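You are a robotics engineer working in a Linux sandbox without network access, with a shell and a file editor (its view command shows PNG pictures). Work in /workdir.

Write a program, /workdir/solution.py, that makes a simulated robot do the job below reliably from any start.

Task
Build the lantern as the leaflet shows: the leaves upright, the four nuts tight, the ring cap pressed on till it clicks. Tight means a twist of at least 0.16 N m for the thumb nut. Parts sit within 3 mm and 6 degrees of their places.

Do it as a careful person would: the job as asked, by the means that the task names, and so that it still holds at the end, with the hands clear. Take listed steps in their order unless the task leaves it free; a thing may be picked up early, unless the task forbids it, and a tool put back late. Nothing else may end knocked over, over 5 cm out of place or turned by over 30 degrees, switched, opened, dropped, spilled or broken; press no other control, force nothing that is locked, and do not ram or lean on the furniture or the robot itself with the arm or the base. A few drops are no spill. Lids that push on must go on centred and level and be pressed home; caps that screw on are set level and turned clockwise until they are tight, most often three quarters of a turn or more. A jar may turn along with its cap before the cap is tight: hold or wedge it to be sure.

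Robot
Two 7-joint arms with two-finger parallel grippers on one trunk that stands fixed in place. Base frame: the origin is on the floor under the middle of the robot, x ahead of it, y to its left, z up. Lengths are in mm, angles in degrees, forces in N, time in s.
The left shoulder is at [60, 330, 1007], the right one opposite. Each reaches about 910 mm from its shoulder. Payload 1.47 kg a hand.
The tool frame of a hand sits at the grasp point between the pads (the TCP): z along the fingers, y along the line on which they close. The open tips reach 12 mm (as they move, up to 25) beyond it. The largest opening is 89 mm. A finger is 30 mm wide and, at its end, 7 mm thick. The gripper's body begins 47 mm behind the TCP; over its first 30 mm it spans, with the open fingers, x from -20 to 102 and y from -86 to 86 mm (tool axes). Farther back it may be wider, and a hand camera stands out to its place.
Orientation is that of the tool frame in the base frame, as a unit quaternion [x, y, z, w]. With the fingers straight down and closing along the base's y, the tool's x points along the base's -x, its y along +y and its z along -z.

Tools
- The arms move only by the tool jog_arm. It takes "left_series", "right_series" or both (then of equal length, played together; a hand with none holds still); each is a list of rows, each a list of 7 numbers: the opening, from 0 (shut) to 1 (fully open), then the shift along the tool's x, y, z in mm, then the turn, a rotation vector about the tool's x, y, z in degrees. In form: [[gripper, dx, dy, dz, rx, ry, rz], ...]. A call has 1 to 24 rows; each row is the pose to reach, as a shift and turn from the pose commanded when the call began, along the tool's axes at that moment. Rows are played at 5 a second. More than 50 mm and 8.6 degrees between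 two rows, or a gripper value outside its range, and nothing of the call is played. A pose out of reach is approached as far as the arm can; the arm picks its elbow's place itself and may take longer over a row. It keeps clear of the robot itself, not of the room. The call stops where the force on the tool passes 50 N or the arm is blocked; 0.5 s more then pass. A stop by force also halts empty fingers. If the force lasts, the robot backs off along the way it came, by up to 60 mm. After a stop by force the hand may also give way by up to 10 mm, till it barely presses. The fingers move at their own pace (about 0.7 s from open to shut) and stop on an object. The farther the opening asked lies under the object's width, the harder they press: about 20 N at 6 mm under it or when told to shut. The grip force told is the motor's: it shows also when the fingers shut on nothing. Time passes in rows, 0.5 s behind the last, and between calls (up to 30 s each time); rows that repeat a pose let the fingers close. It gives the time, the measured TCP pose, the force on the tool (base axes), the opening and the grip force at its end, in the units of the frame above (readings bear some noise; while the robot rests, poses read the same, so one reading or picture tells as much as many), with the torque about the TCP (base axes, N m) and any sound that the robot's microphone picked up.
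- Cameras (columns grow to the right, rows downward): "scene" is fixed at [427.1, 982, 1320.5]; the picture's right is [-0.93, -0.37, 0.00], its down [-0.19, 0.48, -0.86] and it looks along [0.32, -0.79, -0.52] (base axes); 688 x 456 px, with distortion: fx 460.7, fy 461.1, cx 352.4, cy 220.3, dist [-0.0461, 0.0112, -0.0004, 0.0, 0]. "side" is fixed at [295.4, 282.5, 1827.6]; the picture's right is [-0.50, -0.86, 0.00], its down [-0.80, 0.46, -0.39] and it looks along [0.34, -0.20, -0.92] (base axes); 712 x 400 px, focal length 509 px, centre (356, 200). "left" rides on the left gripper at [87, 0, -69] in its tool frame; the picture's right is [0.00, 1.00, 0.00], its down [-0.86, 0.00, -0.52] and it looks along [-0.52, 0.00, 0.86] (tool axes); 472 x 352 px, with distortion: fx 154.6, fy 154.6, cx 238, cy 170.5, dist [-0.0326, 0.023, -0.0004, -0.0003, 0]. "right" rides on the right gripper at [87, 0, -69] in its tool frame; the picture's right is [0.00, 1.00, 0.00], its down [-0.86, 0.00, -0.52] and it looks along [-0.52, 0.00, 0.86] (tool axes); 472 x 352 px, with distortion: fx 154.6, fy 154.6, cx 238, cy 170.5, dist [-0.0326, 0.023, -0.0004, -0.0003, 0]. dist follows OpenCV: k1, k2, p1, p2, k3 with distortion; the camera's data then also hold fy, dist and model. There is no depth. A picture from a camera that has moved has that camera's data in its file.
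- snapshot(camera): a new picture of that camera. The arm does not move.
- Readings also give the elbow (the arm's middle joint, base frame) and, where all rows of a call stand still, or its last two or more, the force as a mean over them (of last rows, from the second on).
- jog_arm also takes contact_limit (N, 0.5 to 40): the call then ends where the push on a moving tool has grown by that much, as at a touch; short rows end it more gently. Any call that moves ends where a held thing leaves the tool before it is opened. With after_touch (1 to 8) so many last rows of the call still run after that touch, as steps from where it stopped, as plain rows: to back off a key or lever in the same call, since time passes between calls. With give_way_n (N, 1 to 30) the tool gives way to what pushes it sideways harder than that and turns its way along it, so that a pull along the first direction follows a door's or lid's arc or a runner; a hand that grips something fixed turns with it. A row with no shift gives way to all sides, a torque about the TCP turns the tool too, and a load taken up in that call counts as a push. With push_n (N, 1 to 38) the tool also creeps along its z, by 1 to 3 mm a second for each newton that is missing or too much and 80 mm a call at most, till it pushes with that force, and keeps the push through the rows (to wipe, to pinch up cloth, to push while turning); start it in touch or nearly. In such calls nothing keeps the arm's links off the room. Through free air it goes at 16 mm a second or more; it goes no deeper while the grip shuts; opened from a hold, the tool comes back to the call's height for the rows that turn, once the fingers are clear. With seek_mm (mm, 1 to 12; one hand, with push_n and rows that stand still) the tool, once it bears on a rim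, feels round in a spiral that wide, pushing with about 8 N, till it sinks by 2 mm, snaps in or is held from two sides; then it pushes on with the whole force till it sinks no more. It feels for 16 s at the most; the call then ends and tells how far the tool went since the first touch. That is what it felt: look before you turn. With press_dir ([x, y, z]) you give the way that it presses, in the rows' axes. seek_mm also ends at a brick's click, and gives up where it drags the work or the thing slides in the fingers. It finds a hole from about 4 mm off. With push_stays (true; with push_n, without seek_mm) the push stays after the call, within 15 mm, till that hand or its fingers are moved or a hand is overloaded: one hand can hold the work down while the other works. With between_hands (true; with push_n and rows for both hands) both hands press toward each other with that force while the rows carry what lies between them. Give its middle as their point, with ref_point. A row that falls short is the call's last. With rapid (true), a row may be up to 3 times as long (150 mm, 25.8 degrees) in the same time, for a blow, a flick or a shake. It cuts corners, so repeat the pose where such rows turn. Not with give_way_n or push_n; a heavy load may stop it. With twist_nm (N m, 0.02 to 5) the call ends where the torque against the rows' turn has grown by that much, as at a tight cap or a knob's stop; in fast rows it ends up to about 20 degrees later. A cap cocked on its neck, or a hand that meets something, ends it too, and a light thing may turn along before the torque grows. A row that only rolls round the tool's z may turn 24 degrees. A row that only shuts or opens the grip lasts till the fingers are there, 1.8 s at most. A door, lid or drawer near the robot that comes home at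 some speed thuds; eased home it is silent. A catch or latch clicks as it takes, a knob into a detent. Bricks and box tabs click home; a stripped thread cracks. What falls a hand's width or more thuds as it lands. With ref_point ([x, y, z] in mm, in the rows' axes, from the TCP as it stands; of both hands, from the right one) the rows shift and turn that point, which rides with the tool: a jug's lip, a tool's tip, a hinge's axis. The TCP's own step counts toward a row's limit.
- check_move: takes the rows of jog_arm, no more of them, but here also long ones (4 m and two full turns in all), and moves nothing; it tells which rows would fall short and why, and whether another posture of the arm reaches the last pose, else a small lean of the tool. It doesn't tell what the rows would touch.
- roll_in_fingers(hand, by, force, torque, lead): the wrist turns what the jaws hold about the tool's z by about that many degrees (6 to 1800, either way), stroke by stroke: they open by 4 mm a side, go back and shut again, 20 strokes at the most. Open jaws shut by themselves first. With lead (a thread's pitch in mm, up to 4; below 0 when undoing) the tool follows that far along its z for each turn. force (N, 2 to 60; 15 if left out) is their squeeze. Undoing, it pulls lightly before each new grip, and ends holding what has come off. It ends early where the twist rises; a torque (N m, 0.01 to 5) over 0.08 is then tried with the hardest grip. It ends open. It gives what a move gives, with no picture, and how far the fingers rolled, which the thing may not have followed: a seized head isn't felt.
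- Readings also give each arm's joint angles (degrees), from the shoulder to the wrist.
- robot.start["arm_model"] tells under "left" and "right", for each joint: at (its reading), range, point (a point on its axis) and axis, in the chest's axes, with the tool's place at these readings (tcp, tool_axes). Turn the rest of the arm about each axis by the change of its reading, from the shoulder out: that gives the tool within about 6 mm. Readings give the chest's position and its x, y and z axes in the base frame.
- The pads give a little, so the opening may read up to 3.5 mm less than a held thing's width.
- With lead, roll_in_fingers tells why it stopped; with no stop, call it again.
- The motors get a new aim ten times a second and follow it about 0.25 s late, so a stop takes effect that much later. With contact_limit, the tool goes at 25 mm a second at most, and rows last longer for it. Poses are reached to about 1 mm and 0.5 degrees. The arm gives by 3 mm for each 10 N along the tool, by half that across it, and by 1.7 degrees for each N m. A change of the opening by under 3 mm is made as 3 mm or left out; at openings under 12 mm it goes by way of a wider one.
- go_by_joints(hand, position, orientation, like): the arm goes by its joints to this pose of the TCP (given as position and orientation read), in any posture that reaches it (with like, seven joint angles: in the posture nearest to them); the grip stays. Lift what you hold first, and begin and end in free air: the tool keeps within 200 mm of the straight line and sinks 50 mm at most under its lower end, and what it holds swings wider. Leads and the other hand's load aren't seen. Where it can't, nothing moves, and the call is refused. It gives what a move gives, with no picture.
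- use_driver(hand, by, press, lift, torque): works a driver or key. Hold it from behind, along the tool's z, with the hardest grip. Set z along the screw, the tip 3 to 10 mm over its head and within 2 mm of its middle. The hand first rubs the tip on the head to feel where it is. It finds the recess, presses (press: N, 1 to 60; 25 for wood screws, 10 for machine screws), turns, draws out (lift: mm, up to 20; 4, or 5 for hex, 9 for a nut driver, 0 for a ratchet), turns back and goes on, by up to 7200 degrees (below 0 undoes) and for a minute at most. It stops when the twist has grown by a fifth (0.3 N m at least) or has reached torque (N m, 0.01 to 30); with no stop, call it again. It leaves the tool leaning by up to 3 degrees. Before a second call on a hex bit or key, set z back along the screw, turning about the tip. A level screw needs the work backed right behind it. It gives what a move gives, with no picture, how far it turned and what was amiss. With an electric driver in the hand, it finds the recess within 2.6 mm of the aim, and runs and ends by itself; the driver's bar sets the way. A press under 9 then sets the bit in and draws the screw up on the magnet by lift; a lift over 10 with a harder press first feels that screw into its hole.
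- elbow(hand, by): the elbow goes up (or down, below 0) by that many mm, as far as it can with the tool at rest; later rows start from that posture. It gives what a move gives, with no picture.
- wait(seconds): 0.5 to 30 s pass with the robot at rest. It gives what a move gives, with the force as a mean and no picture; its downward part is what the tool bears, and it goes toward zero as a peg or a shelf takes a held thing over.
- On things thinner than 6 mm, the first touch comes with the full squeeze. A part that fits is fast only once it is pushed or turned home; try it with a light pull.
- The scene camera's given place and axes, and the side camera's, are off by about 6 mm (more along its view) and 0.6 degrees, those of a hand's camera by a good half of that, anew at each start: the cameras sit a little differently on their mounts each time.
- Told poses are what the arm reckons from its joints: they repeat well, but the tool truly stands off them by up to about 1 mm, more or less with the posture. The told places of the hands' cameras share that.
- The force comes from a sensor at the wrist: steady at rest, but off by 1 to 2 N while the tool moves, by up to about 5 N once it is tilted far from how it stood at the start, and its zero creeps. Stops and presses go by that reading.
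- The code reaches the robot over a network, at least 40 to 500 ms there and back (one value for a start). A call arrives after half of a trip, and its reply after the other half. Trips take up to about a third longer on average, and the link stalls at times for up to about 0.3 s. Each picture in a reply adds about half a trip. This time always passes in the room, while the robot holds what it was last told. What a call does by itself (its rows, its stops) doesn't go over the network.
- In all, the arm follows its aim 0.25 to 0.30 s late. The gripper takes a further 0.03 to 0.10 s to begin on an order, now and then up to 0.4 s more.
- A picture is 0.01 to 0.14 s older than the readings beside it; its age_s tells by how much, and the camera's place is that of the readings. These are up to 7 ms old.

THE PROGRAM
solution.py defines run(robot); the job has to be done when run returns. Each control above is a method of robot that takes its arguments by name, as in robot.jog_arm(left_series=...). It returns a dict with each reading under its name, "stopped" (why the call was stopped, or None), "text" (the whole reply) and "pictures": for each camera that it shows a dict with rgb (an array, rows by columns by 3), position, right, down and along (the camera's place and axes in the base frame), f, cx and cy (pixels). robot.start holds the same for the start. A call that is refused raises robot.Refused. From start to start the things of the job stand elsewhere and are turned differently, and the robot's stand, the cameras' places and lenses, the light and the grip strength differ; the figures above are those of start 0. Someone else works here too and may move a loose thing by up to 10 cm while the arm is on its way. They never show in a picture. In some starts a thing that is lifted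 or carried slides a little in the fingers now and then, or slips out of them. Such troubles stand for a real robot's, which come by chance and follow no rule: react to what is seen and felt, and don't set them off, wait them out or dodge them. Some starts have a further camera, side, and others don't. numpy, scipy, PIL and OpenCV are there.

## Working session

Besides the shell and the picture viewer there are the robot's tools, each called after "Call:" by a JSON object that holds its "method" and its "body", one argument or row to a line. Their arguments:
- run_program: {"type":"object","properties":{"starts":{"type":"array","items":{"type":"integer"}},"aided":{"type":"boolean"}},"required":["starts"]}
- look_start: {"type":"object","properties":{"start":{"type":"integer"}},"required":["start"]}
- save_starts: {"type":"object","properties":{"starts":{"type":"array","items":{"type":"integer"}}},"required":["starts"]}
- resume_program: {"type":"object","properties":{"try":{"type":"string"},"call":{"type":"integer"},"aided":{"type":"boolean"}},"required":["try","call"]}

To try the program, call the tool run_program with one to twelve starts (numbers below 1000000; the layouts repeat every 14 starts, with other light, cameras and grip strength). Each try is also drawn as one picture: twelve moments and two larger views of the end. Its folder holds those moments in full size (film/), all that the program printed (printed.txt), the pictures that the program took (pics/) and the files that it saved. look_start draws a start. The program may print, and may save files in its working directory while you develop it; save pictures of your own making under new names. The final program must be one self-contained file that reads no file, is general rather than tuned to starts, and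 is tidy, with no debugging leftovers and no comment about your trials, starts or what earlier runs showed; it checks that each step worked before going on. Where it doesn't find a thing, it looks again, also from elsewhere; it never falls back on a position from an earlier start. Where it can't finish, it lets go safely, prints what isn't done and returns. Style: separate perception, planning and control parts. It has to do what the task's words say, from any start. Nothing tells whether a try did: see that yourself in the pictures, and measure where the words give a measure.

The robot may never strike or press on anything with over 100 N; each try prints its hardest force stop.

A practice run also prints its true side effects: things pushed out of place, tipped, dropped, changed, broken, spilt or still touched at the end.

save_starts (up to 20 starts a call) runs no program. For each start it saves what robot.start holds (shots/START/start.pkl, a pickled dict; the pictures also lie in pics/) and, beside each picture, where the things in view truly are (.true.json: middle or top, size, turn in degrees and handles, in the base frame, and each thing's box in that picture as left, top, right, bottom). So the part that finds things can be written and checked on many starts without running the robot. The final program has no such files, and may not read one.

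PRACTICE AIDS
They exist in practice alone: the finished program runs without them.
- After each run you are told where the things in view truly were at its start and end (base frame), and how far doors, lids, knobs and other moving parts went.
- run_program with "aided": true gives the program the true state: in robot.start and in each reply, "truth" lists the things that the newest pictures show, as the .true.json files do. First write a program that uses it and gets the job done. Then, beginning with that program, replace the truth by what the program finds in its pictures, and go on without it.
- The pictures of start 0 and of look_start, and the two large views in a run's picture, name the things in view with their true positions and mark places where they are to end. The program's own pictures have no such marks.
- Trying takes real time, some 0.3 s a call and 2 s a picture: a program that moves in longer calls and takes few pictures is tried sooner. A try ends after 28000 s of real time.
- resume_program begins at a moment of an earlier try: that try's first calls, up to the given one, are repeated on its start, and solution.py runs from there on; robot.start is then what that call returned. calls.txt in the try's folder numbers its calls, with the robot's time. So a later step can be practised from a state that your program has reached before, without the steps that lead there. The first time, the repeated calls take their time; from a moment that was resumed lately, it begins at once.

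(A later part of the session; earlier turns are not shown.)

View /workdir/runs/037_start139/film.png

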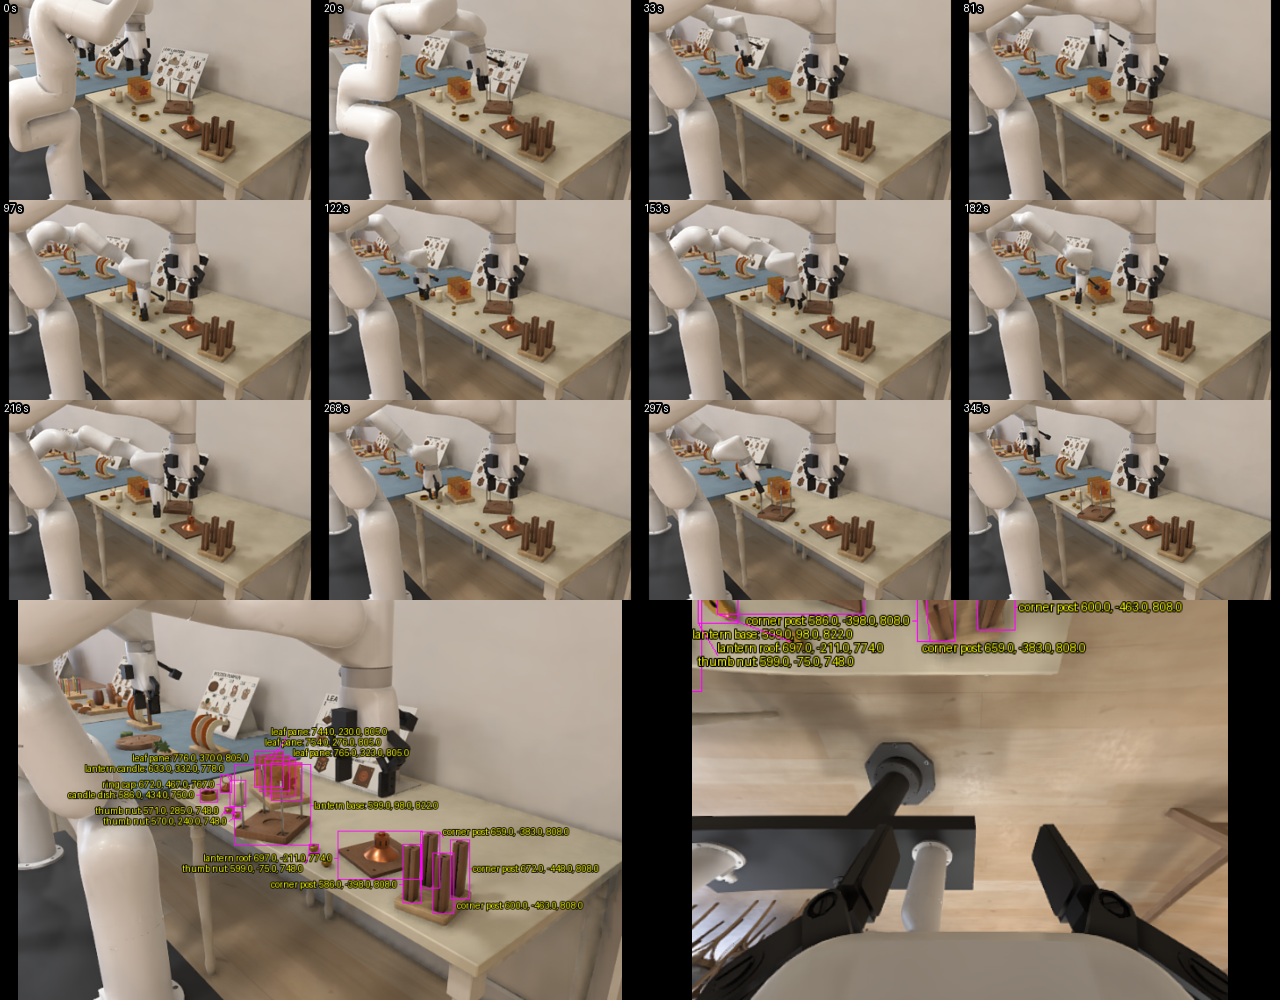

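View /workdir/runs/037_start138/film.png

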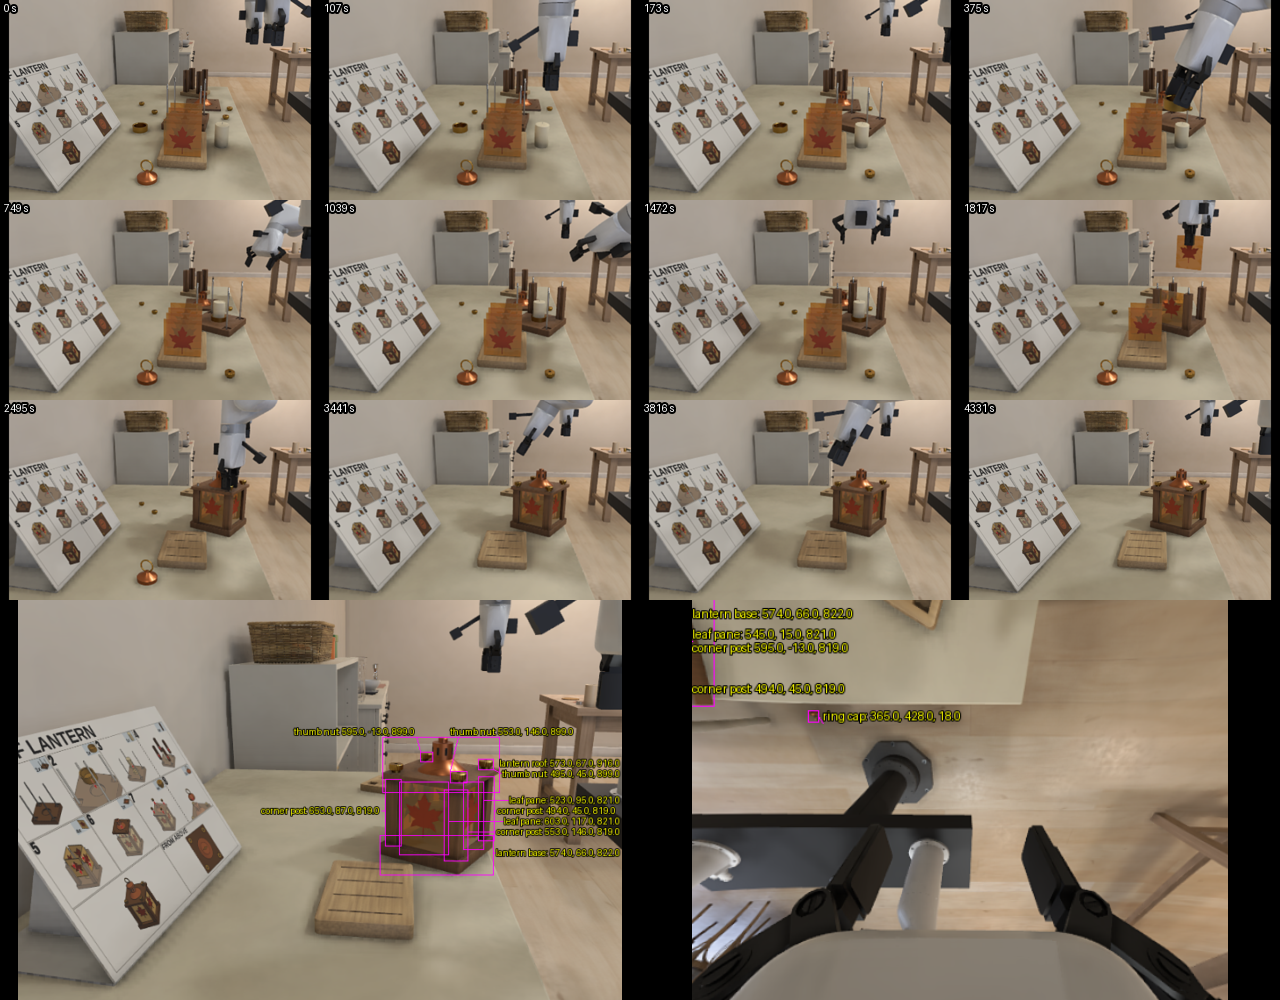

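```bash
cd /workdir; cat src/20_see.py
```

```text
# ======================================================================================
# Perception: pictures, and fitting shapes to their edges
# ======================================================================================

def ramp(values, low, high):
    return np.clip((values - low) / (high - low), 0, 1)


def structure_tensor(image):
    smooth = cv2.GaussianBlur(image, (0, 0), 0.8)
    dx, dy = (cv2.Sobel(smooth, -1, *order, scale=0.125) for order in ((1, 0), (0, 1)))
    return np.dstack([(dx * dx).sum(2), (dx * dy).sum(2), (dy * dy).sum(2)])


class Camera:
    """What is learnt about one camera: how it sits off its told place, and the table's colour in it."""

    def __init__(self, name):
        self.name, self.offset, self.table_tint = name, np.eye(4), None


def told_pose(picture):
    u, _, v = np.linalg.svd(np.array([picture["right"], picture["down"], picture["along"]]).T)
    return pose(picture["position"], u @ v)


class View:
    """One picture, with the poses and openings of both hands at its time."""

    def __init__(self, camera, picture, tools, openings):
        self.camera, self.tools, self.openings = camera, tools, openings
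        self.told, self.nudge = told_pose(picture), np.eye(4)
        self.focal = np.array([picture["f"], picture.get("fy", picture["f"])])
        self.centre = np.array([picture["cx"], picture["cy"]]) - 0.5
        self.lens = np.asarray(picture.get("dist", np.zeros(5)), float)
        self.image = cv2.GaussianBlur(picture["rgb"].astype(np.float32), (0, 0), 0.5)
        self.size = np.array(self.image.shape[1::-1])
        self.maps = {}

    @property
    def pose(self):
        return self.told @ self.camera.offset @ self.nudge

    def pixels(self, local):
        """Pixels of points that are given in the camera's frame."""
        flat = np.clip(local[:, :2] / np.maximum(local[:, 2:], 1e-3), -2.2, 2.2)
        x, y = flat[:, 0], flat[:, 1]
        k1, k2, p1, p2, k3 = self.lens
        rr = x * x + y * y
        r2 = np.minimum(rr, 1.3 * ((self.size / 2 / self.focal) ** 2).sum())
        gain = 1 + r2 * (k1 + r2 * (k2 + r2 * k3))
        bent = np.stack([x * gain + 2 * p1 * x * y + p2 * (rr + 2 * x * x),
                         y * gain + 2 * p2 * x * y + p1 * (rr + 2 * y * y)], 1)
        return bent * self.focal + self.centre

    def project(self, points, border=2):
        """Pixels of points of the room, and which of them lie in the picture."""
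        local = apply(inverse(self.pose), points)
        pixels = self.pixels(local)
        return pixels, (local[:, 2] > 10) & ((pixels >= border) & (pixels <= self.size - 1 - border)).all(1)

    def obstacles(self, parts, clear=("film",)):
        """Triples of (owner, pose, solid) for the grippers and for the parts, but for what can be seen through."""
        found = [(None, T, solid) for side, T in self.tools.items() for solid in gripper_solids(self.openings[side])]
        found += [(None, self.tools[side], HAND_CAMERA) for side in self.tools if side != self.camera.name]
        for part in parts:
            where = part.pose_in(self.tools)
            found += [(part, where, solid) for solid in part.shape.solids if solid.material not in clear]
        return found

    def sees(self, points, obstacles, owner=None):
        """Which points lie in the picture with nothing in front of them."""
        seen, eye = self.project(points, 4)[1], self.pose[:3, 3]
        frame = None
        for part, where, solid in obstacles:
            if where is not frame:
                frame, back = where, inverse(where)
                local, local_eye = apply(back, points), apply(back, eye)
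            seen &= ~solid.hides(local, local_eye, -0.5 if part is owner and part else 1.5)
        return seen

    def uncovered(self, parts, grow=3.0):
        """Mask of the pixels that show neither a gripper nor one of the parts."""
        mask, back = np.ones(self.image.shape[:2], np.uint8), inverse(self.pose)
        for _, where, solid in self.obstacles(parts, clear=()):
            local = apply(back @ where, solid.hull(grow))
            if local[:, 2].max() > 20:
                local[:, 2] = np.maximum(local[:, 2], 5)
                cv2.fillConvexPoly(mask, cv2.convexHull(np.round(self.pixels(local)).astype(np.int32)), 0)
        return mask.astype(np.float32)

    def read(self, picture, pixels):
        """Values of a picture or map at pixels, given in an array of any shape."""
        flat = np.asarray(pixels, np.float32).reshape(-1, 2)
        padded = np.zeros((-(-max(len(flat), 1) // 256) * 256, 2), np.float32)
        padded[:len(flat)] = flat
        values = cv2.remap(picture, padded.reshape(-1, 256, 2), None, cv2.INTER_LINEAR, borderMode=cv2.BORDER_REPLICATE)
        return values.reshape(len(padded), -1)[:len(flat)].reshape(pixels.shape[:-1] + picture.shape[2:])

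    def tints(self):
        """Redness, yellowness and lightness of each pixel, as logarithms."""
        r, g, b = np.log(cv2.GaussianBlur(self.image, (0, 0), 0.6) + 6).transpose(2, 0, 1)
        return np.dstack([r - g, g - b, g])

    def map(self, name):
        """How much each pixel looks like a material (0 to 1); colours are taken against the table's."""
        if not self.maps:
            tints = self.tints()
            like_table = np.abs(tints[..., :2] - self.camera.table_tint[:2]).sum(2) < 0.05
            like_table &= tints[..., 2] > self.camera.table_tint[2] - 0.7
            table = np.median(tints[like_table], 0) if like_table.sum() > 500 else self.camera.table_tint
            red, yellow, light = (tints - table).astype(np.float32).transpose(2, 0, 1)
            lit = ramp(light, -1.9, -1.5)
            leaf = ramp(red - yellow, 0.2, 0.32) * ramp(red, 0.35, 0.45)
            self.maps = {
                "light": light,
                "table": ramp(np.abs(red) + np.abs(yellow) - 0.15 * np.minimum(-light, 0.5).clip(0), 0.09, 0.05)
                * ramp(light, -0.9, -0.6),
                "paper": ramp(yellow, -0.06, -0.11) * ramp(red, -0.14, -0.09) * ramp(light, -0.6, -0.35),
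                "wood": ramp(red, 0.11, 0.18) * ramp(red, 0.44, 0.36) * ramp(yellow, 0.36, 0.25)
                * ramp(light, -0.2, -0.45) * lit,
                "brass": np.maximum(ramp(yellow - 0.9 * red, 0.08, 0.22) * lit,
                                    ramp(light, 0.15, 0.3) * ramp(yellow - red, 0.03, 0.1)),
                "copper": ramp(red, 0.28, 0.38) * ramp(yellow, 0.12, 0.24) * ramp(yellow - red, 0.2, 0.08),
                "amber": np.maximum(ramp(yellow, 0.17, 0.3) * ramp(red, 0.12, 0.19), leaf),
                "leaf": leaf,
                "hole": ramp(light, -0.5, -1.6),
                "thin and dark": cv2.morphologyEx(np.ascontiguousarray(light), cv2.MORPH_BLACKHAT, np.ones((5, 5))),
                "tensor": structure_tensor(self.image),
            }
        return self.maps.get(name)


def learn_table_tint(camera, views):
    """The table's colour in this camera: the commonest one where the table top is expected."""
    spots = np.array([(x, y, TABLE) for x in range(520, 920, 10) for y in range(-400, 560, 10)], float)
    tints = []
    for view in views:
        pixels, inside = view.project(spots)
        inside &= view.read(view.uncovered([]), pixels) > 0.9
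        tints.append(view.read(view.tints(), pixels[inside]))
    tints = np.vstack(tints)
    tints = tints[tints[:, 2] > np.percentile(tints[:, 2], 30)]
    tint = np.median(tints, 0)
    for width in (0.15, 0.08, 0.05):
        tint = np.median(tints[np.abs(tints[:, :2] - tint[:2]).sum(1) < width], 0)
    camera.table_tint = tint


class Edges:
    """Where the outline of a part is expected in a view, and how far from there the picture's edges lie."""

    def __init__(self, view, part, obstacles, reach):
        where, back = part.pose_in(view.tools), inverse(view.pose)
        eye = apply(inverse(where), view.pose[:3, 3])
        groups = part.shape.outline(eye, 2.5 * np.linalg.norm(eye) / view.focal[0])
        samples = np.vstack([edge for _, edge in groups] or [np.zeros((0, 9))])
        materials = np.repeat([material for material, _ in groups], [len(edge) for _, edge in groups])
        seen = view.sees(apply(where, samples[:, :3]), obstacles, part)
        samples, materials = samples[seen], materials[seen]
        self.view, self.part, self.count, self.materials = view, part, len(samples), materials
        self.points = apply(where, samples[:, :3])
        self.local = apply(back, self.points)
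        self.pixels = view.pixels(self.local)
        image_of = lambda vectors: view.pixels(self.local + vectors @ (back @ where)[:3, :3].T) - self.pixels
        along = unit(image_of(samples[:, 3:6]))
        across = along[:, ::-1] * (1, -1)
        self.across = across * np.where((across * image_of(samples[:, 6:])).sum(1) < 0, -1, 1)[:, None]
        self.miss, self.weight = self.search(along, reach) if self.count else (np.zeros(0), np.zeros(0))

    def search(self, along, reach):
        view, steps = self.view, np.arange(-reach - 2, reach + 2.01, 0.5)
        line = self.pixels[:, None] + self.across[:, None] * steps[None, :, None]
        profile = np.mean([view.read(view.image, line + k * along[:, None]) for k in (-1, 0, 1)], 0)
        contrast = np.linalg.norm(profile[:, 4:] - profile[:, :-4], axis=2)
        steps, line = steps[2:-2], line[:, 2:-2]
        fits = np.ones_like(contrast)
        for material in set(self.materials):
            chosen = self.materials == material
            likeness = view.map(material)
            if likeness is not None:
                inner, outer = (view.read(likeness, line[chosen] + k * self.across[chosen, None]) for k in (-2, 2))
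                fits[chosen] = 0.25 + 0.75 * ramp(inner - outer, 0.0, 0.5)
        peaks = np.zeros_like(contrast)
        peaks[:, 1:-1] = (contrast[:, 1:-1] >= contrast[:, :-2]) & (contrast[:, 1:-1] > contrast[:, 2:])
        merit = peaks * np.sqrt(contrast) * fits * np.exp(-0.5 * (steps / (reach + 0.5)) ** 2)
        rows, best = np.arange(self.count), np.clip(merit.argmax(1), 1, len(steps) - 2)
        before, peak, after = (contrast[rows, best + k] for k in (-1, 0, 1))
        bend = np.minimum(before - 2 * peak + after, -1e-6)
        miss = steps[best] + np.clip(0.25 * (before - after) / bend, -0.25, 0.25)
        full = np.where(self.materials == "wax", 22.0, 45.0)
        weight = ramp(peak / full, 0.2, 1.0) * fits[rows, best] * (merit.max(1) > 0)
        return miss, weight * np.where(self.materials == "steel", 0.4, 1.0)

    def slopes(self):
        """Change of each sample's place across its edge for each mm that it moves in the camera's frame."""
        return np.stack([((self.view.pixels(self.local + 0.01 * axis) - self.pixels) * self.across).sum(1) * 100
                         for axis in np.eye(3)], 1)


def twist_rows(points, slopes):
    """Derivatives by a shift (mm) and by a turn (degrees) about the origin."""
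    return np.hstack([slopes, np.radians(np.cross(points, slopes))])


ON_TABLE = (15, 15, 0, 0, 0, 15)
ARM_SLACK = (0.35, 0.35, 0.35, 0.05, 0.05, 0.05)
MOUNT_SLACK = (4, 4, 4, 0.4, 0.4, 0.4)


def fit(views, freedom, scenery=(), reaches=(6, 3, 1.5, 1.5), slack=None, calibrate=False):
    """Move parts till their outlines lie on the edges in the views.

    `freedom` gives for each part how far it may be off: three shifts and three turns along its own axes.
    `slack` gives the same for the views that may move; with `calibrate` the cameras' seats are fitted too.
    `scenery` may hide the parts.
    """
    unknowns = dict(freedom)
    unknowns.update(slack or {})
    unknowns.update({view.camera: MOUNT_SLACK for view in views if calibrate})
    column = {thing: slice(6 * i, 6 * i + 6) for i, thing in enumerate(unknowns)}
    stiffness = np.maximum(np.concatenate([np.asarray(s, float) for s in unknowns.values()]), 1e-4) ** -2
    moved, everything = np.zeros(len(stiffness)), list(dict.fromkeys([*freedom, *scenery]))
    for reach in reaches:
        blocks = []
        for view in views:
            obstacles = view.obstacles(everything)
            for part in freedom:
                edges = Edges(view, part, obstacles, reach)
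                if edges.count < 3:
                    continue
                slopes = edges.slopes()
                frame = part.pose_in(view.tools) @ part.own_axes()
                own_slopes = slopes @ view.pose[:3, :3].T @ frame[:3, :3]
                rows = {part: twist_rows(apply(inverse(frame), edges.points), own_slopes)}
                rows.update({eye: -twist_rows(edges.local, slopes) for eye in (view, view.camera) if eye in column})
                columns = np.concatenate([np.arange(len(moved))[column[thing]] for thing in rows])
                blocks.append((columns, np.hstack(list(rows.values())), edges.miss, edges.weight))
        step = np.zeros(len(moved))
        for scale in (reach, reach / 2, reach / 3, reach / 3):
            normal, pull = np.diag(stiffness), -stiffness * moved
            for columns, J, miss, weight in blocks:
                w = 1.5 * weight / (1 + ((miss - J @ step[columns]) / scale) ** 2) ** 2
                normal[np.ix_(columns, columns)] += J.T @ (J * w[:, None])
                pull[columns] += J.T @ (w * miss)
            step = np.linalg.solve(normal, pull)
        moved += step
        for thing in unknowns:
            change = pose(step[column[thing]][:3], turn(step[column[thing]][3:]))
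            if isinstance(thing, Part):
                thing.pose = thing.pose @ thing.own_axes() @ change @ inverse(thing.own_axes())
            elif isinstance(thing, View):
                thing.nudge = thing.nudge @ change
            else:
                thing.offset = thing.offset @ change


def support(views, part, scenery=(), before_wood=False):
    """The share of the part's visible outline that the pictures bear out. If it stands `before_wood`,
    an edge that doesn't show between wood and wood counts little against it."""
    found = count = 0
    for view in views:
        edges = Edges(view, part, view.obstacles(dict.fromkeys([part, *scenery])), 2.5)
        used, borne = edges.materials != "steel", ramp(edges.weight, 0.1, 0.4) * ramp(np.abs(edges.miss), 1.3, 0.7)
        wood = np.min([view.read(view.map("wood"), edges.pixels + k * edges.across) for k in (-2, 2)], 0)
        found += borne[used].sum()
        count += (1 - 0.8 * before_wood * wood * (1 - borne))[used].sum()
    return found / max(count, 12)
```

```bash
cd /workdir; cat src/35_scene.py; sed -n 1,140p src/30_find.py
```

```text
# ======================================================================================
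# Perception: the state of the job
# ======================================================================================

SEARCH_ORDER = ("roof", "post", "pane", "dish", "cap", "nut", "candle")
OUT_OF_REACH = 900.0
NEARLY_STILL = (2, 2, 0, 0, 0, 1)
NEAR_ITS_SEAT = (1, 1, 4, 0.5, 0.5, 3)
OTHER_ARM = (0.8, 0.8, 0.8, 0.15, 0.15, 0.15)
SIDE_ON = 0.6


def in_hand_freedom(kind, swung=False):
    """How far a held part may be off."""
    spin = 3 if kind in ("roof", "cap") else 0.1
    return (3, 0.3, 1, 0.1, 4, spin) if swung else (1.2, 0.3, 0.15, 0.1, 0.1, spin)


def side_share(tool, eye):
    """How squarely what a hand holds is seen from the side: 1 along the fingers' closing line, 0 across it."""
    return abs(unit((eye[:3, 3] - tool[:3, 3]) * (1, 1, 0)) @ tool[:3, 1])


class Scene:
    """What is known to stand on the table: the lantern as far as it is built, the loose parts and the racks."""

    def __init__(self):
        self.lantern, self.table, self.loose, self.racks = None, None, [], []
        self.open_seats = {kind: list(seats) for kind, seats in SEATS.items()}
        self.calibrated = False

    def parts(self):
        return [part for part in (self.lantern, *self.loose) if part]

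    def things(self):
        return self.parts() + self.racks

    def supply(self, kind):
        return [part for part in self.loose if part.kind == kind]

    def small(self):
        return [part for part in self.loose if part.kind in SMALL]

    def lacking(self, kind):
        return len(self.open_seats[kind]) - len(self.supply(kind))

    def next_kind(self):
        return next((kind for kind, seats in self.open_seats.items() if seats), None)

    def top(self):
        """The height of the highest thing that may stand on the table."""
        return TABLE + (self.lantern.shape.height if self.lantern else ROD_TOP)

    def seat_under(self, part, tolerance=2.5):
        """The open seat on which a loose part rests, or None."""
        for seat in self.open_seats[part.kind] if self.lantern else ():
            goal = raised(self.lantern.pose @ seat, RESTS_AT.get(part.kind, 0) / 2)
            if distance(part.pose, goal) < tolerance + RESTS_AT.get(part.kind, 0) / 2:
                return seat
        return None

    def add_to_lantern(self, part, seat):
        self.loose.remove(part)
        self.open_seats[part.kind] = [other for other in self.open_seats[part.kind] if distance(other, seat) > 1]
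        self.lantern.shape = self.lantern.shape.joined(part.shape, seat)

    def update(self, views):
        """Bring all of this up to date with views of the whole table. Gives what deserves a closer look."""
        if not self.calibrated:
            self.calibrate(views)
        scenery = self.things()
        self.loose = [part for part in self.loose
                      if self.seat_under(part, 30) is None and confirm(views, part, scenery)]
        self.find_lantern(views)
        leads = [part for kind in filter(self.lacking, SEARCH_ORDER) for part in self.search(views, kind)]
        parts = self.parts()
        if parts:
            fit(views, {part: freedom_of(part) for part in parts}, self.racks, (2, 1.5),
                {view: ARM_SLACK for view in views}, calibrate=not self.calibrated)
        if self.calibrated:
            return leads
        if self.lantern:
            self.table, self.calibrated = TableTop(views, self.things()), True
        return []

    def calibrate(self, views):
        """A first fit of the cameras' seats, on the two big plates."""
        for camera in {view.camera for view in views}:
            camera.offset = np.eye(4)
            learn_table_tint(camera, [view for view in views if view.camera is camera])
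        plates = []
        for kind in ("roof", "base"):
            plates += [part for _, part in candidates(views, kind, 1, plates)[:1]]
        if plates:
            fit(views, {part: ON_TABLE for part in plates}, (), (8, 5, 3, 2), calibrate=True)
        self.lantern = next((part for part in plates if part.kind == "base"), None)
        self.loose, self.racks = [part for part in plates if part.kind == "roof"], []

    def find_lantern(self, views):
        """Tells whether the views show the lantern, where it was or elsewhere."""
        others = self.loose + self.racks
        if self.lantern and confirm(views, self.lantern, others):
            return True
        plate, height = ("base", 0) if self.open_seats["roof"] else ("roof", ROOF_FOOT)
        trials, shape = [], self.lantern and self.lantern.shape
        for _, where in Overhead(views, others).candidates(PROBES[plate], standing_poses(plate, height), 2, 25):
            for yaw in range(0, 360, 90):
                trial = Part("base", raised(where, -height) @ upright(0, 0, 0, yaw), shape)
                if confirm(views, trial, others):
                    turned = abs(wrap(yaw_of(trial.pose) - yaw_of((self.lantern or trial).pose)))
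                    trials.append((support(views, trial, others) - turned / 3000, trial))
        if trials:
            found = max(trials, key=lambda pair: pair[0])[1]
            self.lantern = self.lantern or found
            self.lantern.pose = found.pose
        return bool(trials)

    def search(self, views, kind):
        """Look for the lacking parts of a kind: posts and panes in their rack, the others on the table.
        Once the work is under way, they may be anywhere. Gives those that are found; if they are too few,
        also the likeliest of the doubtful ones."""
        sightings = self.seen_in_rack(views, kind) if kind in RACKED else []
        if self.calibrated or kind not in RACKED:
            sightings += self.seen_standing(views, kind)
        if self.calibrated and kind in LEANS:
            sightings += self.seen_fallen(views, kind)
        if self.calibrated and kind == self.next_kind():
            sightings += self.seen_on_seats(views, kind)
        sightings = [each for each in sightings if self.on_table(each[2])
                     and (kind != "pane" or amber_share(views, each[2], self.things()) > 0.7)]
        found = surest(sightings, self.lacking(kind))
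        self.loose += found
        if kind in RACKED:
            self.racks += [rack_under(part) for part in found if abs(part.pose[2, 3] - TABLE - RACK_FLOOR) < 1]
        return found + surest(sightings, len(found) + 2 if self.lacking(kind) else 0, proven=False)

    def on_table(self, part):
        table, foot = self.table, np.array([[*part.middle[:2], TABLE]])
        return not table or min(table.inside(foot)[0], table.leaflet_gap(foot)[0], OUT_OF_REACH - foot[0, 0]) > 0

    def seen_in_rack(self, views, kind):
        """Like the next three, this gives sightings: triples of (score, support, part)."""
        known, count = self.parts(), self.lacking(kind)
        return [(score, settle(views, part, self.things() + [rack_under(part)], self.calibrated), part)
                for _, first in candidates(views, kind, 1, known, RACK_FLOOR)[:1]
                for score, part in candidates(views, kind, count, known, RACK_FLOOR, around(first.xy, 190))]

    def seen_standing(self, views, kind):
        return [(score, settle(views, part, self.things(), self.calibrated), part)
                for height, window in (self.floors() if self.calibrated else [(0, WHOLE_TABLE)])
                for score, part in candidates(views, kind, self.lacking(kind), self.things(), height, window)]

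    def seen_fallen(self, views, kind):
        floors, known = self.floors(), self.parts()
        floors += [(RACK_FLOOR, window) for height, window in floors if height == RACK_THICK and kind == "pane"]
        places = [(score, trials) for height, window in floors
                  for score, trials in fallen_candidates(views, kind, 12, known, height, window)
                  if score > 0.2 and self.on_table(trials[0]) and not any(overlap(trials[0], part) for part in known)]
        places = sorted(places, key=lambda place: -place[0])[:8 if kind in RACKED else 4]
        sightings = [(score, *settle_fallen(views, trials, self.things())) for score, trials in places]
        return [each for each in sightings if sunk_in(each[2], known) < 5]

    def seen_on_seats(self, views, kind):
        sightings = []
        for seat in self.open_seats[kind]:
            part = Part(kind, raised(self.lantern.pose @ seat, RESTS_AT.get(kind, 0)))
            fit(views, {part: NEAR_ITS_SEAT}, self.things(), (3, 2, 1.5))
            backing = support(views, part, self.things(), kind == "post")
            sightings.append((backing, backing, part))
        return sightings

    def floors(self):
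        """Pairs of (height, window) for the table and for the other level tops that a part may stand on."""
        tops = []
        for thing in self.things():
            for top in (s for s in thing.shape.solids if isinstance(s, Box) and s.half[:2].min() > 30):
                middle = apply(thing.pose, top.centre + top.half * UP)
                if all(np.linalg.norm((middle - other) * (1, 1, 50)) > 110 for other in tops):
                    tops.append(middle)
        return [(0, WHOLE_TABLE)] + [(round(z - TABLE), around((x, y), 150)) for x, y, z in tops]

    def gauge(self, own, watching, load, shaken):
        """Fit a held part and the lantern together, in the view from the holding hand and in those from
        the other one. A post or pane counts as held fast unless a view from its side shows that it has swung;
        if it has been `shaken`, that need show less clearly. Gives the support of both."""
        views, start, axes, scenery = [own] + watching, load.pose, load.own_axes(), self.things()
        slack = {view: OTHER_ARM for view in watching}
        before = self.lantern.pose  # dev
        fit(views, {self.lantern: NEARLY_STILL}, scenery, (5, 3, 1.5), slack)
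        trials, from_side = [], any(side_share(own.tools[load.hand], view.pose) > SIDE_ON for view in watching)
        for swing in (None, 0, -6, 6) if load.kind in RACKED and from_side else (None,):
            load.pose = start @ axes @ pose(rotation=turn((0, swing or 0, 0))) @ inverse(axes)
            freedom = in_hand_freedom(load.kind, swing is not None)
            fit(views, {load: freedom}, scenery, (4, 2, 1.5))
            handicap = 0 if swing is None else 0.03 if shaken else 0.15
            trials.append((support(views, load, scenery) - handicap, freedom, load.pose))
        _, freedom, load.pose = max(trials, key=lambda trial: trial[0])
        fit(views, {load: freedom, self.lantern: NEARLY_STILL}, scenery, (2, 1.5), slack)
        backing = [support(views, part, scenery) for part in (load, self.lantern)]
        log('  gauge', np.argmax([t[0] for t in trials]), 'part', p6(inverse(axes) @ inverse(start) @ load.pose @ axes), 'base', p6(inverse(before) @ self.lantern.pose), 'sup', np.array(backing), np.array([t[0] for t in trials]))  # dev
        return backing

    def seen_on_seat(self, views, part, seat):
        """Whether the views show a part in its place on the lantern."""
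        part.pose = self.lantern.pose @ seat
        scenery = self.things()
        fit(views, {self.lantern: NEARLY_STILL}, scenery, (2, 1.5), {view: OTHER_ARM for view in views[1:]})
        part.pose = self.lantern.pose @ seat
        fit(views, {part: (0.5, 0.5, 0.5, 0.3, 0.3, 1)}, scenery, (3, 2, 1.5))
        log('  on_seat', p6(inverse(self.lantern.pose @ seat) @ part.pose), 'sup %.2f' % support(views, part, scenery, part.kind == 'post'))  # dev
        return support(views, part, scenery, part.kind == "post") > 0.25

# ======================================================================================
# Perception: finding the parts and the free table top
# ======================================================================================

WHOLE_TABLE = ((420, 1020), (-720, 860))


class Overhead:
    """What the views agree on in level slices of the room, on a grid seen from above."""

    def __init__(self, views, known, window=WHOLE_TABLE, cell=3.0):
        self.views, self.cell, self.layers, self.slices = views, cell, {}, {}
        self.masks = [view.uncovered(known) for view in views]
        self.x, self.y = np.meshgrid(*(np.arange(low, high, cell) for low, high in window), indexing="ij")

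    def slice(self, height):
        """For each view: the cells that it shows, their pixels and the points themselves."""
        if height not in self.slices:
            points = np.stack([self.x.ravel(), self.y.ravel(), np.full(self.x.size, TABLE + height)], 1)
            self.slices[height] = []
            for view, mask in zip(self.views, self.masks):
                near = np.flatnonzero(np.linalg.norm(points - view.pose[:3, 3], axis=1) < 3.6 * view.focal[0])
                pixels, inside = view.project(points[near])
                inside &= view.read(mask, pixels) > 0.5
                cells = near[inside]
                self.slices[height].append((view, cells, pixels[inside].astype(np.float32), points[cells]))
        return self.slices[height]

    def layer(self, feature, height, along=None):
        """Mean over the views of a material's map, or of the strength of edges that run `along`."""
        key = (feature, height, along)
        if key not in self.layers:
            total, count = np.zeros((2, self.x.size), np.float32)
            for view, cells, pixels, points in self.slice(height):
                count[cells] += 1
                if along is None:
                    total[cells] += view.read(view.map(feature), pixels)
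                    continue
                u, v = unit(view.project(points + along)[0] - pixels).T
                xx, xy, yy = view.read(view.map("tensor"), pixels).T
                lengthwise = np.maximum(xx * u * u + 2 * xy * u * v + yy * v * v, 0)
                crosswise = np.maximum(xx + yy - lengthwise, 0)
                full = 6.0 if feature == "faint edge" else 12.0
                total[cells] += ramp(np.sqrt(crosswise) - np.sqrt(lengthwise), 1.0, full)
            self.layers[key] = (total / (count + 0.5)).reshape(self.x.shape)
        return self.layers[key]

    def match(self, probes, rest):
        """Score of a part at each cell, if it stands as the pose `rest` does at the origin."""
        score = np.zeros(self.x.shape, np.float32)
        for feature, weight, samples in probes:
            points = apply(rest, samples[:, :3])
            for point, tangent in zip(points, samples[:, 3:6] @ rest[:3, :3].T):
                along = None
                if feature.endswith("edge"):
                    heading = round(np.degrees(np.arctan2(tangent[1], tangent[0])) / 15) * 15 % 180
                    along = tuple(UP if abs(tangent[2]) > 0.7 else direction(heading))
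                shift = np.float32([[1, 0, -point[1] / self.cell], [0, 1, -point[0] / self.cell]])
                layer = self.layer(feature, round(point[2] / 2) * 2, along)
                score += weight / len(points) * cv2.warpAffine(layer, shift, layer.shape[::-1])
        return score

    def candidates(self, probes, rests, count, spacing):
        """The best places, as pairs of (score, pose)."""
        best, which, found = np.full(self.x.shape, -9.0), np.zeros(self.x.shape, int), []
        for k, rest in enumerate(rests):
            score = self.match(probes, rest)
            best, which = np.maximum(score, best), np.where(score > best, k, which)
        for _ in range(count):
            i = np.unravel_index(best.argmax(), best.shape)
            found.append((float(best[i]), shifted(rests[which[i]], (self.x[i], self.y[i], TABLE))))
            best[np.hypot(self.x - self.x[i], self.y - self.y[i]) < spacing] = -9
        return found


def ring(radius, z):
    return circle_samples(z * UP, radius, 1e3)


def square(half, z, pitch=40):
    corners = [np.array([a * half, b * half, z], float) for a, b in CORNERS]
    return np.vstack([line_samples(corners[k - 1], corners[k], pitch, UP) for k in range(4)])


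def stroke(a, b, pitch):
    return line_samples(np.array(a, float), np.array(b, float), pitch, UP)


def flanks(x, y, length):
    """Two lines along a part's axis, one on either side."""
    return np.vstack([stroke((x, side * y, 0), (x, side * y, length), length / 5) for side in (-1, 1)])


def plate_probes(z):
    return [("wood", 0.3, square(64, z)), ("wood", 0.3, square(73, z)),
            ("wood", -0.3, square(81, z)), ("wood", -0.3, square(90, z))]


# For each kind: what should (weight above 0) and should not show at points of its frame.
PROBES = {
    "base": plate_probes(22) + [("wood", 0.4, ring(20, 22))],
    "roof": plate_probes(10) + [("copper", 0.4, ring(28, 22))],
    "post": [("hole", 1.0, ring(1, 124)), ("hole", -1.0, ring(8, 124)), ("wood", 0.4, ring(8, 124)),
             ("edge", 0.4, square(12, 124, 8))],
    "pane": [("edge", 0.4, stroke((-49, 0, 118), (49, 0, 118), 10)),
             ("edge", 0.2, stroke((-49.5, 0, 34), (-49.5, 0, 114), 25)),
             ("edge", 0.2, stroke((49.5, 0, 34), (49.5, 0, 114), 25)),
             ("leaf", 0.3, stroke((-24, 0, 54), (24, 0, 54), 10)),
             ("amber", 0.1, stroke((-49, 0, 94), (49, 0, 94), 14))],
    "dish": [("brass", 0.6, ring(23, 20)), ("brass", 0.4, ring(12, 10)), ("brass", -1.0, ring(37, 10))],
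    "cap": [("copper", 1.0, ring(17, 10)), ("copper", -1.0, ring(35, 10))],
    "nut": [("brass", 1.0, ring(7, 14)), ("brass", -1.0, ring(20, 10))],
    "candle": [("faint edge", 0.8, ring(20.6, 70)), ("faint edge", -0.5, ring(12, 70)), ("table", 0.3, ring(12, 70)),
               ("light", 0.5, ring(15, 70)), ("table", -0.1, ring(30, 70))],
}
# The same for the big parts when they have fallen; those that lie on their side have x pointing down.
FALLEN_PROBES = {
    "pane": PROBES["pane"],
    "post": [("wood", 0.8, stroke((0, 0, -8), (0, 0, 133), 20)), ("wood", -0.65, flanks(0, 22, 125)),
             ("wood", -0.15, np.vstack([ring(1, z)[:2] for z in (-15, 140)])), ("edge", 0.5, flanks(-12, 12, 125))],
    "candle": [("faint edge", 0.5, flanks(0, 21, 70)), ("faint edge", -0.25, flanks(-10, 0, 70)),
               ("faint edge", 0.2, np.vstack([stroke((-16, -14, z), (-16, 14, z), 7) for z in (0, 70)])),
               ("light", 0.3, flanks(-20, 0, 70)), ("table", 0.2, flanks(-10, 0, 70))],
}
# For each kind: by how much it may be tipped about its y when it has come to rest after a fall.
LEANS = {"post": (90, 80, 100, 70, 110, 55, 125), "pane": (10, -10, 22, -22), "candle": (90,),
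         "dish": (90,), "nut": (48, 90, 180), "cap": (45, 107)}
PANE_SLANTS = (8, -8, 18, -18, 28, -28)
# For each kind: the least score and the least support with which it counts as found.
ENOUGH = {"base": (0.5, 0.5), "roof": (0.5, 0.5), "post": (0.5, 0.45), "pane": (0.35, 0.35),
          "dish": (0.35, 0.45), "cap": (0.35, 0.45), "nut": (0.3, 0.4), "candle": (0.3, 0.3)}
FREEDOM = {kind: ON_TABLE if SHAPES[kind].symmetry else (15, 15, 0, 0, 0, 0) for kind in PROBES}
FREEDOM.update(post=(15, 15, 0, 0.5, 0.5, 15), pane=(15, 15, 0, 1, 1, 15))
ASKEW = (15, 15, 6, 10, 10, 15)
# The hand that is about to take a pane sees it edge-on.
PANE_EDGE_ON = (0, 3, 0, 1, 0, 2)


def least_support(part):
```

```bash
cd /workdir; sed -n 140,372p src/30_find.py; sed -n 400,600p src/30_find.py; ls runs/037_start139/pics | grep png | tr '\n' ' '; head -30 src/00_head.py
```

```text
def least_support(part):
    """A fallen cap shows its underside, whose edges are faint."""
    return ENOUGH[part.kind][1] * (0.6 if part.kind == "cap" and part.fallen else 1)


def freedom_of(part):
    return ON_TABLE if part.fallen else FREEDOM[part.kind]


def rack_under(part):
    """The piece of its rack that a racked part stands in."""
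    return Part(part.kind + " rack", upright(*part.xy, TABLE, yaw_of(part.pose)))


def standing_poses(kind, height):
    yaws = {"base": range(0, 90, 4), "roof": range(0, 90, 4), "post": range(0, 90, 15), "pane": range(0, 180, 4)}
    return [upright(0, 0, height, yaw) for yaw in yaws.get(kind, [0])]


def fallen_poses(kind, height):
    yaws = {"pane": range(0, 180, 5), "post": range(0, 180, 9), "candle": range(0, 180, 9)}.get(kind, range(0, 360, 30))
    tips = [(0, lean, 0) for lean in LEANS[kind]] + [(slant, 0, 0) for slant in PANE_SLANTS if kind == "pane"]
    return [SHAPES[kind].resting(turn((0, 0, yaw)) @ turn(tip), height)
            for tip in tips for yaw in (yaws if tip[1] < 180 else [0])]


def around(xy, reach):
    return tuple((centre - reach, centre + reach) for centre in xy)


def overlap(a, b):
    """Whether two parts would stand in each other."""
    return any(solid.gap(apply(inverse(q.pose) @ p.pose, [s.hull().mean(0) for s in p.shape.solids])).min() < 8
               for p, q in ((a, b), (b, a)) for solid in q.shape.solids)


def sunk_in(part, others):
    """How deep a part would lie in the table or in other parts."""
    skin = apply(part.pose, part.shape.skin)
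    return -min([skin[:, 2].min() - TABLE] + [solid.gap(apply(inverse(other.pose), skin)).min()
                                              for other in others for solid in other.shape.solids])


def amber_share(views, pane, scenery):
    """How much of a pane's face is amber, in the views that face it."""
    points, values = apply(pane.pose, [(x, 0, z) for x in range(-40, 41, 20) for z in range(30, 111, 20)]), []
    for view in views:
        if abs(unit(view.pose[:3, 3] - pane.middle) @ pane.pose[:3, 1]) > 0.25:
            seen = view.sees(points, view.obstacles(scenery))
            values += list(view.read(view.map("amber"), view.project(points)[0])[seen])
    return sum(values) / max(len(values), 10)


def standing_over(things, height):
    """What of the things reaches over this height above the table."""
    remains = []
    for thing in things:
        solids = [s for s in thing.shape.solids if apply(thing.pose, s.hull())[:, 2].max() > TABLE + height + 2]
        if solids:
            remains.append(Part(thing.kind, thing.pose, Shape(solids)))
    return remains


def candidates(views, kind, count, known, height=0.0, window=WHOLE_TABLE):
    """Pairs of (score, part) for parts of a kind that may stand at `height`, apart from the known things."""
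    known = standing_over(known, height)
    overhead = Overhead(views, known, window, 2.0 if kind == "post" else 3.0)
    places = overhead.candidates(PROBES[kind], standing_poses(kind, height), count + 3, 25)
    return [(score, Part(kind, where)) for score, where in places
            if score >= ENOUGH[kind][0] and not any(overlap(Part(kind, where), other) for other in known)]


def fallen_candidates(views, kind, count, known, height, window):
    """Pairs of (score, parts), where the parts are ways in which a fallen one may lie at one place.
    The small kinds show by their colour alone, in whatever way they lie."""
    overhead = Overhead(views, standing_over(known, height), window, 4.0)
    if kind in FALLEN_PROBES:
        return [(score, [Part(kind, where @ pose(along * UP)) for along in (0, -8, 8)]) for score, where in
                overhead.candidates(FALLEN_PROBES[kind], fallen_poses(kind, height), count, 30)]
    return [(score, [Part(kind, shifted(rest, (*where[:2, 3], TABLE))) for rest in fallen_poses(kind, height)])
            for score, where in overhead.candidates(PROBES[kind], standing_poses(kind, height), count, 25)]


def nearest_views(views, point, count=6):
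    showing = [view for view in views if view.project(point[None], 10)[1][0]]
    return sorted(showing, key=lambda view: np.linalg.norm(view.pose[:3, 3] - point))[:count]


def settle_fallen(views, trials, scenery):
    """Of ways in which a fallen part may lie, the one that the pictures bear out best: its support, and the part."""
    views = nearest_views(views, trials[0].middle, 8)
    for part in trials:
        fit(views, {part: ASKEW if part.kind in FALLEN_PROBES else ON_TABLE}, scenery, (5, 3, 1.5))
    part = max(trials, key=lambda trial: support(views, trial, scenery))
    if part.kind == "candle":
        orient_ends(views, part, scenery)
    return settle(views, part, scenery, askew=True), part


def settle(views, part, scenery, askew=False):
    """Fit a part that is placed roughly; `askew`, it may also lean or rest higher, if the pictures show
    that clearly. Gives its support."""
    if part.kind == "cap":
        orient_cap(views, part, scenery)
    trials = []
    for freedom, handicap in ((freedom_of(part), 0), (ASKEW, 0.12))[:1 + askew]:
        fit(views, {part: freedom}, scenery, (3, 2, 1.5))
        trials.append((support(views, part, scenery) - handicap, part.pose))
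    backing, part.pose = max(trials, key=lambda trial: trial[0])
    if part.kind == "dish" and askew:
        orient_ends(views, part, scenery)
    return backing


def surest(sightings, wanted, proven=True):
    """The best parts, of triples (score, support, part), that don't stand in each other."""
    parts = []
    for _, backing, part in sorted(sightings, key=lambda sighting: -sighting[0] - sighting[1]):
        if proven: log('  sighting', part.kind, np.r_[part.middle, lean_of(part.pose)], 'score %.2f sup %.2f' % (_, backing))  # dev
        if backing >= least_support(part) * proven and not any(overlap(part, other) for other in parts):
            parts.append(part)
    return parts[:max(wanted, 0)]


def confirm(views, part, scenery, freedom=None, reaches=(3, 2, 1.5)):
    """Fit a part where it is expected. It keeps its old pose if the pictures don't bear the new one out."""
    expected = part.pose
    fit(views, {part: freedom or freedom_of(part)}, scenery, reaches)
    backing = support(views, part, scenery)
    log('  confirm', part.kind, p6(part.pose), 'moved', part.pose[:3, 3] - expected[:3, 3], 'sup %.2f' % backing)  # dev
    if backing < least_support(part):
        part.pose = expected
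    return backing >= least_support(part)


def groove_evidence(views, post, scenery):
    """For the four faces of a post: how much darker their middle is than their sides, and how well that is seen."""
    darkness, weight = np.zeros(4), np.zeros(4)
    heights, offsets = np.linspace(25, 115, 10), np.array([-8, -6.5, -1.5, 0, 1.5, 6.5, 8])
    for view in views:
        where, obstacles = post.pose_in(view.tools), view.obstacles(dict.fromkeys([post, *scenery]))
        eye = apply(inverse(where), view.pose[:3, 3])
        for face in range(4):
            normal = direction(90 * face)
            local = 12 * normal + heights[:, None, None] * UP + offsets[None, :, None] * np.cross(UP, normal)
            points = apply(where, local.reshape(-1, 3))
            pixels = view.project(points)[0].reshape(len(heights), -1, 2)
            lengthwise = unit(np.gradient(pixels[:, 3], axis=0))
            span = np.abs(((pixels[:, -1] - pixels[:, 0]) * lengthwise[:, ::-1] * (1, -1)).sum(1))
            rows = view.sees(points, obstacles, post).reshape(len(heights), -1).all(1) & (span > 4)
            if eye @ normal > 20 and rows.any():
                light = view.read(view.map("light"), pixels[rows])
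                dip = np.minimum(light[:, :2].max(1), light[:, 5:].max(1)) - light[:, 2:5].min(1)
                w = np.minimum(span[rows] - 3, 8) / 80
                darkness[face] += w @ np.clip(dip, 0, 0.4)
                weight[face] += w.sum()
    return darkness / np.maximum(weight, 1e-6), weight


def orient_post(views, post, scenery):
    """Turn the post's frame so that its grooves face +x and +y; gives the lead over the next best way."""
    darkness, weight = groove_evidence(views, post, scenery)
    grooved = np.clip((darkness - 0.11) / 0.08, -1, 1) * np.minimum(weight, 1)
    merit = grooved + np.roll(grooved, -1)
    post.pose = post.pose @ upright(0, 0, 0, 90 * merit.argmax())
    return merit.max() - np.sort(merit)[-2]


def orient_cap(views, cap, scenery):
    """Turn the cap's frame so that its ring stands as it does in the pictures."""
    trials = [Part("cap", cap.pose @ upright(0, 0, 0, yaw)) for yaw in range(0, 180, 6)]
    scenery = [part for part in scenery if part is not cap]
    cap.pose = max(trials, key=lambda trial: support(views, trial, scenery)).pose


def wick_evidence(views, candle, scenery):
    """Above 0 if the wick shows against the candle's top, below 0 if that is seen bare."""
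    wick, total = np.vstack([ring(r, z)[:, :3] for r in (0.6, 1.8, 3) for z in (71, 72.5, 74)]), 0
    for view in views:
        sight = apply(inverse(candle.pose), view.pose[:3, 3]) - 70 * UP
        before_top = (wick[:, 2] - 70) * np.hypot(sight[0], sight[1]) < 12 * sight[2]
        points = apply(candle.pose, wick[before_top])
        seen = view.sees(points, view.obstacles(scenery))
        darkness = view.read(view.map("thin and dark"), view.project(points)[0])[seen]
        if len(darkness):
            total += (min(darkness.max(), 0.12) - 0.04) * len(darkness) / np.linalg.norm(sight) ** 3
    log('  wick', total * 1e4)  # dev
    return total


def hollow_evidence(views, dish, scenery):
    """Above 0 if the dish's top shows a dark wall within its rim, below 0 if it is seen to be flat."""
    outward, total = np.array([direction(heading) for heading in range(0, 360, 15)]), 0
    rim, within = (apply(dish.pose, radius * outward + 20 * UP) for radius in (24, 18.5))
    for view in views:
        sight = apply(inverse(dish.pose), view.pose[:3, 3]) - 20 * UP
        seen = view.sees(rim, view.obstacles(scenery)) & (outward @ sight < 0) & (unit(sight)[2] > 0.25)
        outer, inner = (view.read(view.map("light"), view.project(points)[0])[seen] for points in (rim, within))
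        if seen.any() and np.linalg.norm(sight) < 300: log('    hollow %.0f %.2f %.2f' % (np.linalg.norm(sight), unit(sight)[2], np.clip(outer - inner, 0, 0.4).mean()))  # dev
        total += (np.clip(outer - inner, 0, 0.4) - 0.12).sum() / np.linalg.norm(sight) ** 3
    log('  hollow', total * 1e6)  # dev
    return total


def orient_ends(views, part, scenery):
    """Turn the frame of a dish or candle, whose outline is the same either way, so that its top is at the right end."""
    evidence = hollow_evidence if part.kind == "dish" else wick_evidence
    ways = Part(part.kind, part.pose), Part(part.kind, part.shape.flipped(part.pose))
    part.pose = max(ways, key=lambda way: evidence(views, way, scenery)).pose


def likely_poses(part, foot_side):
    """The poses that a fallen part may have, the likelier first. A post looks alike at both ends, so its foot
    is taken to be the one nearer to `foot_side`, a point that lay beyond the foot when the post left the hand."""
    poses = [part.pose] + [part.shape.flipped(part.pose)] * (part.kind == "post")
    return sorted(poses, key=lambda T: np.linalg.norm(T[:2, 3] - foot_side[:2]))


class TableTop:
    """The table's edges, and how high the things stand that are no part of the job."""

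    def __init__(self, views, parts):
        overhead = Overhead(views, parts, cell=4.0)
        x, y = overhead.x, overhead.y
        self.origin, self.cell = np.array([x[0, 0], y[0, 0]]), overhead.cell
        spots = np.array([part.xy for part in parts])
        across, along = (overhead.layer("faint edge", 0, tuple(direction(heading))) for heading in (90, 0))
        self.front = self.edge(across, x, y, spots[:, 0].min() - 10, spots[:, 1])
        self.right = self.edge(along, y, x, spots[:, 1].min() - 10, [self.front[0] + 20, self.front[0] + 400])
        self.left = self.edge(along, -y, x, -spots[:, 1].max() - 10, [self.front[0] + 20, self.front[0] + 400])
        paper = ndimage.binary_opening((overhead.layer("paper", 0) > 0.3) & (x > self.front[0] + 150)
                                       & (self.inside(np.stack([x, y], -1)) > 10), iterations=2)
        leaflet = np.zeros(x.shape, np.uint8)

    def brink(self, points):
        """How far points lie in the strips along the edges, where a part that falls might go over."""
        return np.maximum(120 - self.from_edges(points), 0).sum(0)

    def leaflet_gap(self, points):
        """How far points keep from the leaflet, which leans back from its foot."""
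        cells = ((points[:, :2] - self.origin) / self.cell).T
        from_foot = ndimage.map_coordinates(self.leaflet, cells, order=1, mode="nearest")
        return 0.9 * from_foot + 0.4 * (points[:, 2] - TABLE)
000_left.png 000_right.png 000_scene.png 000_side.png 007_right.png 010_right.png 012_right.png 015_right.png 017_right.png 022_left.png 025_left.png 027_left.png 030_left.png 032_left.png 043_left.png 069_left.png 090_left.png 111_left.png 129_left.png 146_right.png 149_right.png 151_right.png 153_right.png 155_right.png 159_left.png 162_left.png 164_left.png 166_left.png 168_left.png """Builds the leaf lantern with two arms.

Parts of this file: frames, the kit's shapes, perception, planning, control, the job.
Lengths are in mm, angles in degrees, forces in N. A pose is a 4 x 4 matrix.
"""
import itertools

import cv2
import numpy as np
from scipy import ndimage
from scipy.optimize import linear_sum_assignment
from scipy.spatial import KDTree
from scipy.spatial.transform import Rotation

# ======================================================================================
# Frames
# ======================================================================================

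UP = np.array([0.0, 0.0, 1.0])


def pose(position=(0, 0, 0), rotation=None):
    T = np.eye(4)
    T[:3, 3] = position
    if rotation is not None:
        T[:3, :3] = rotation
    return T


def turn(vector):
```

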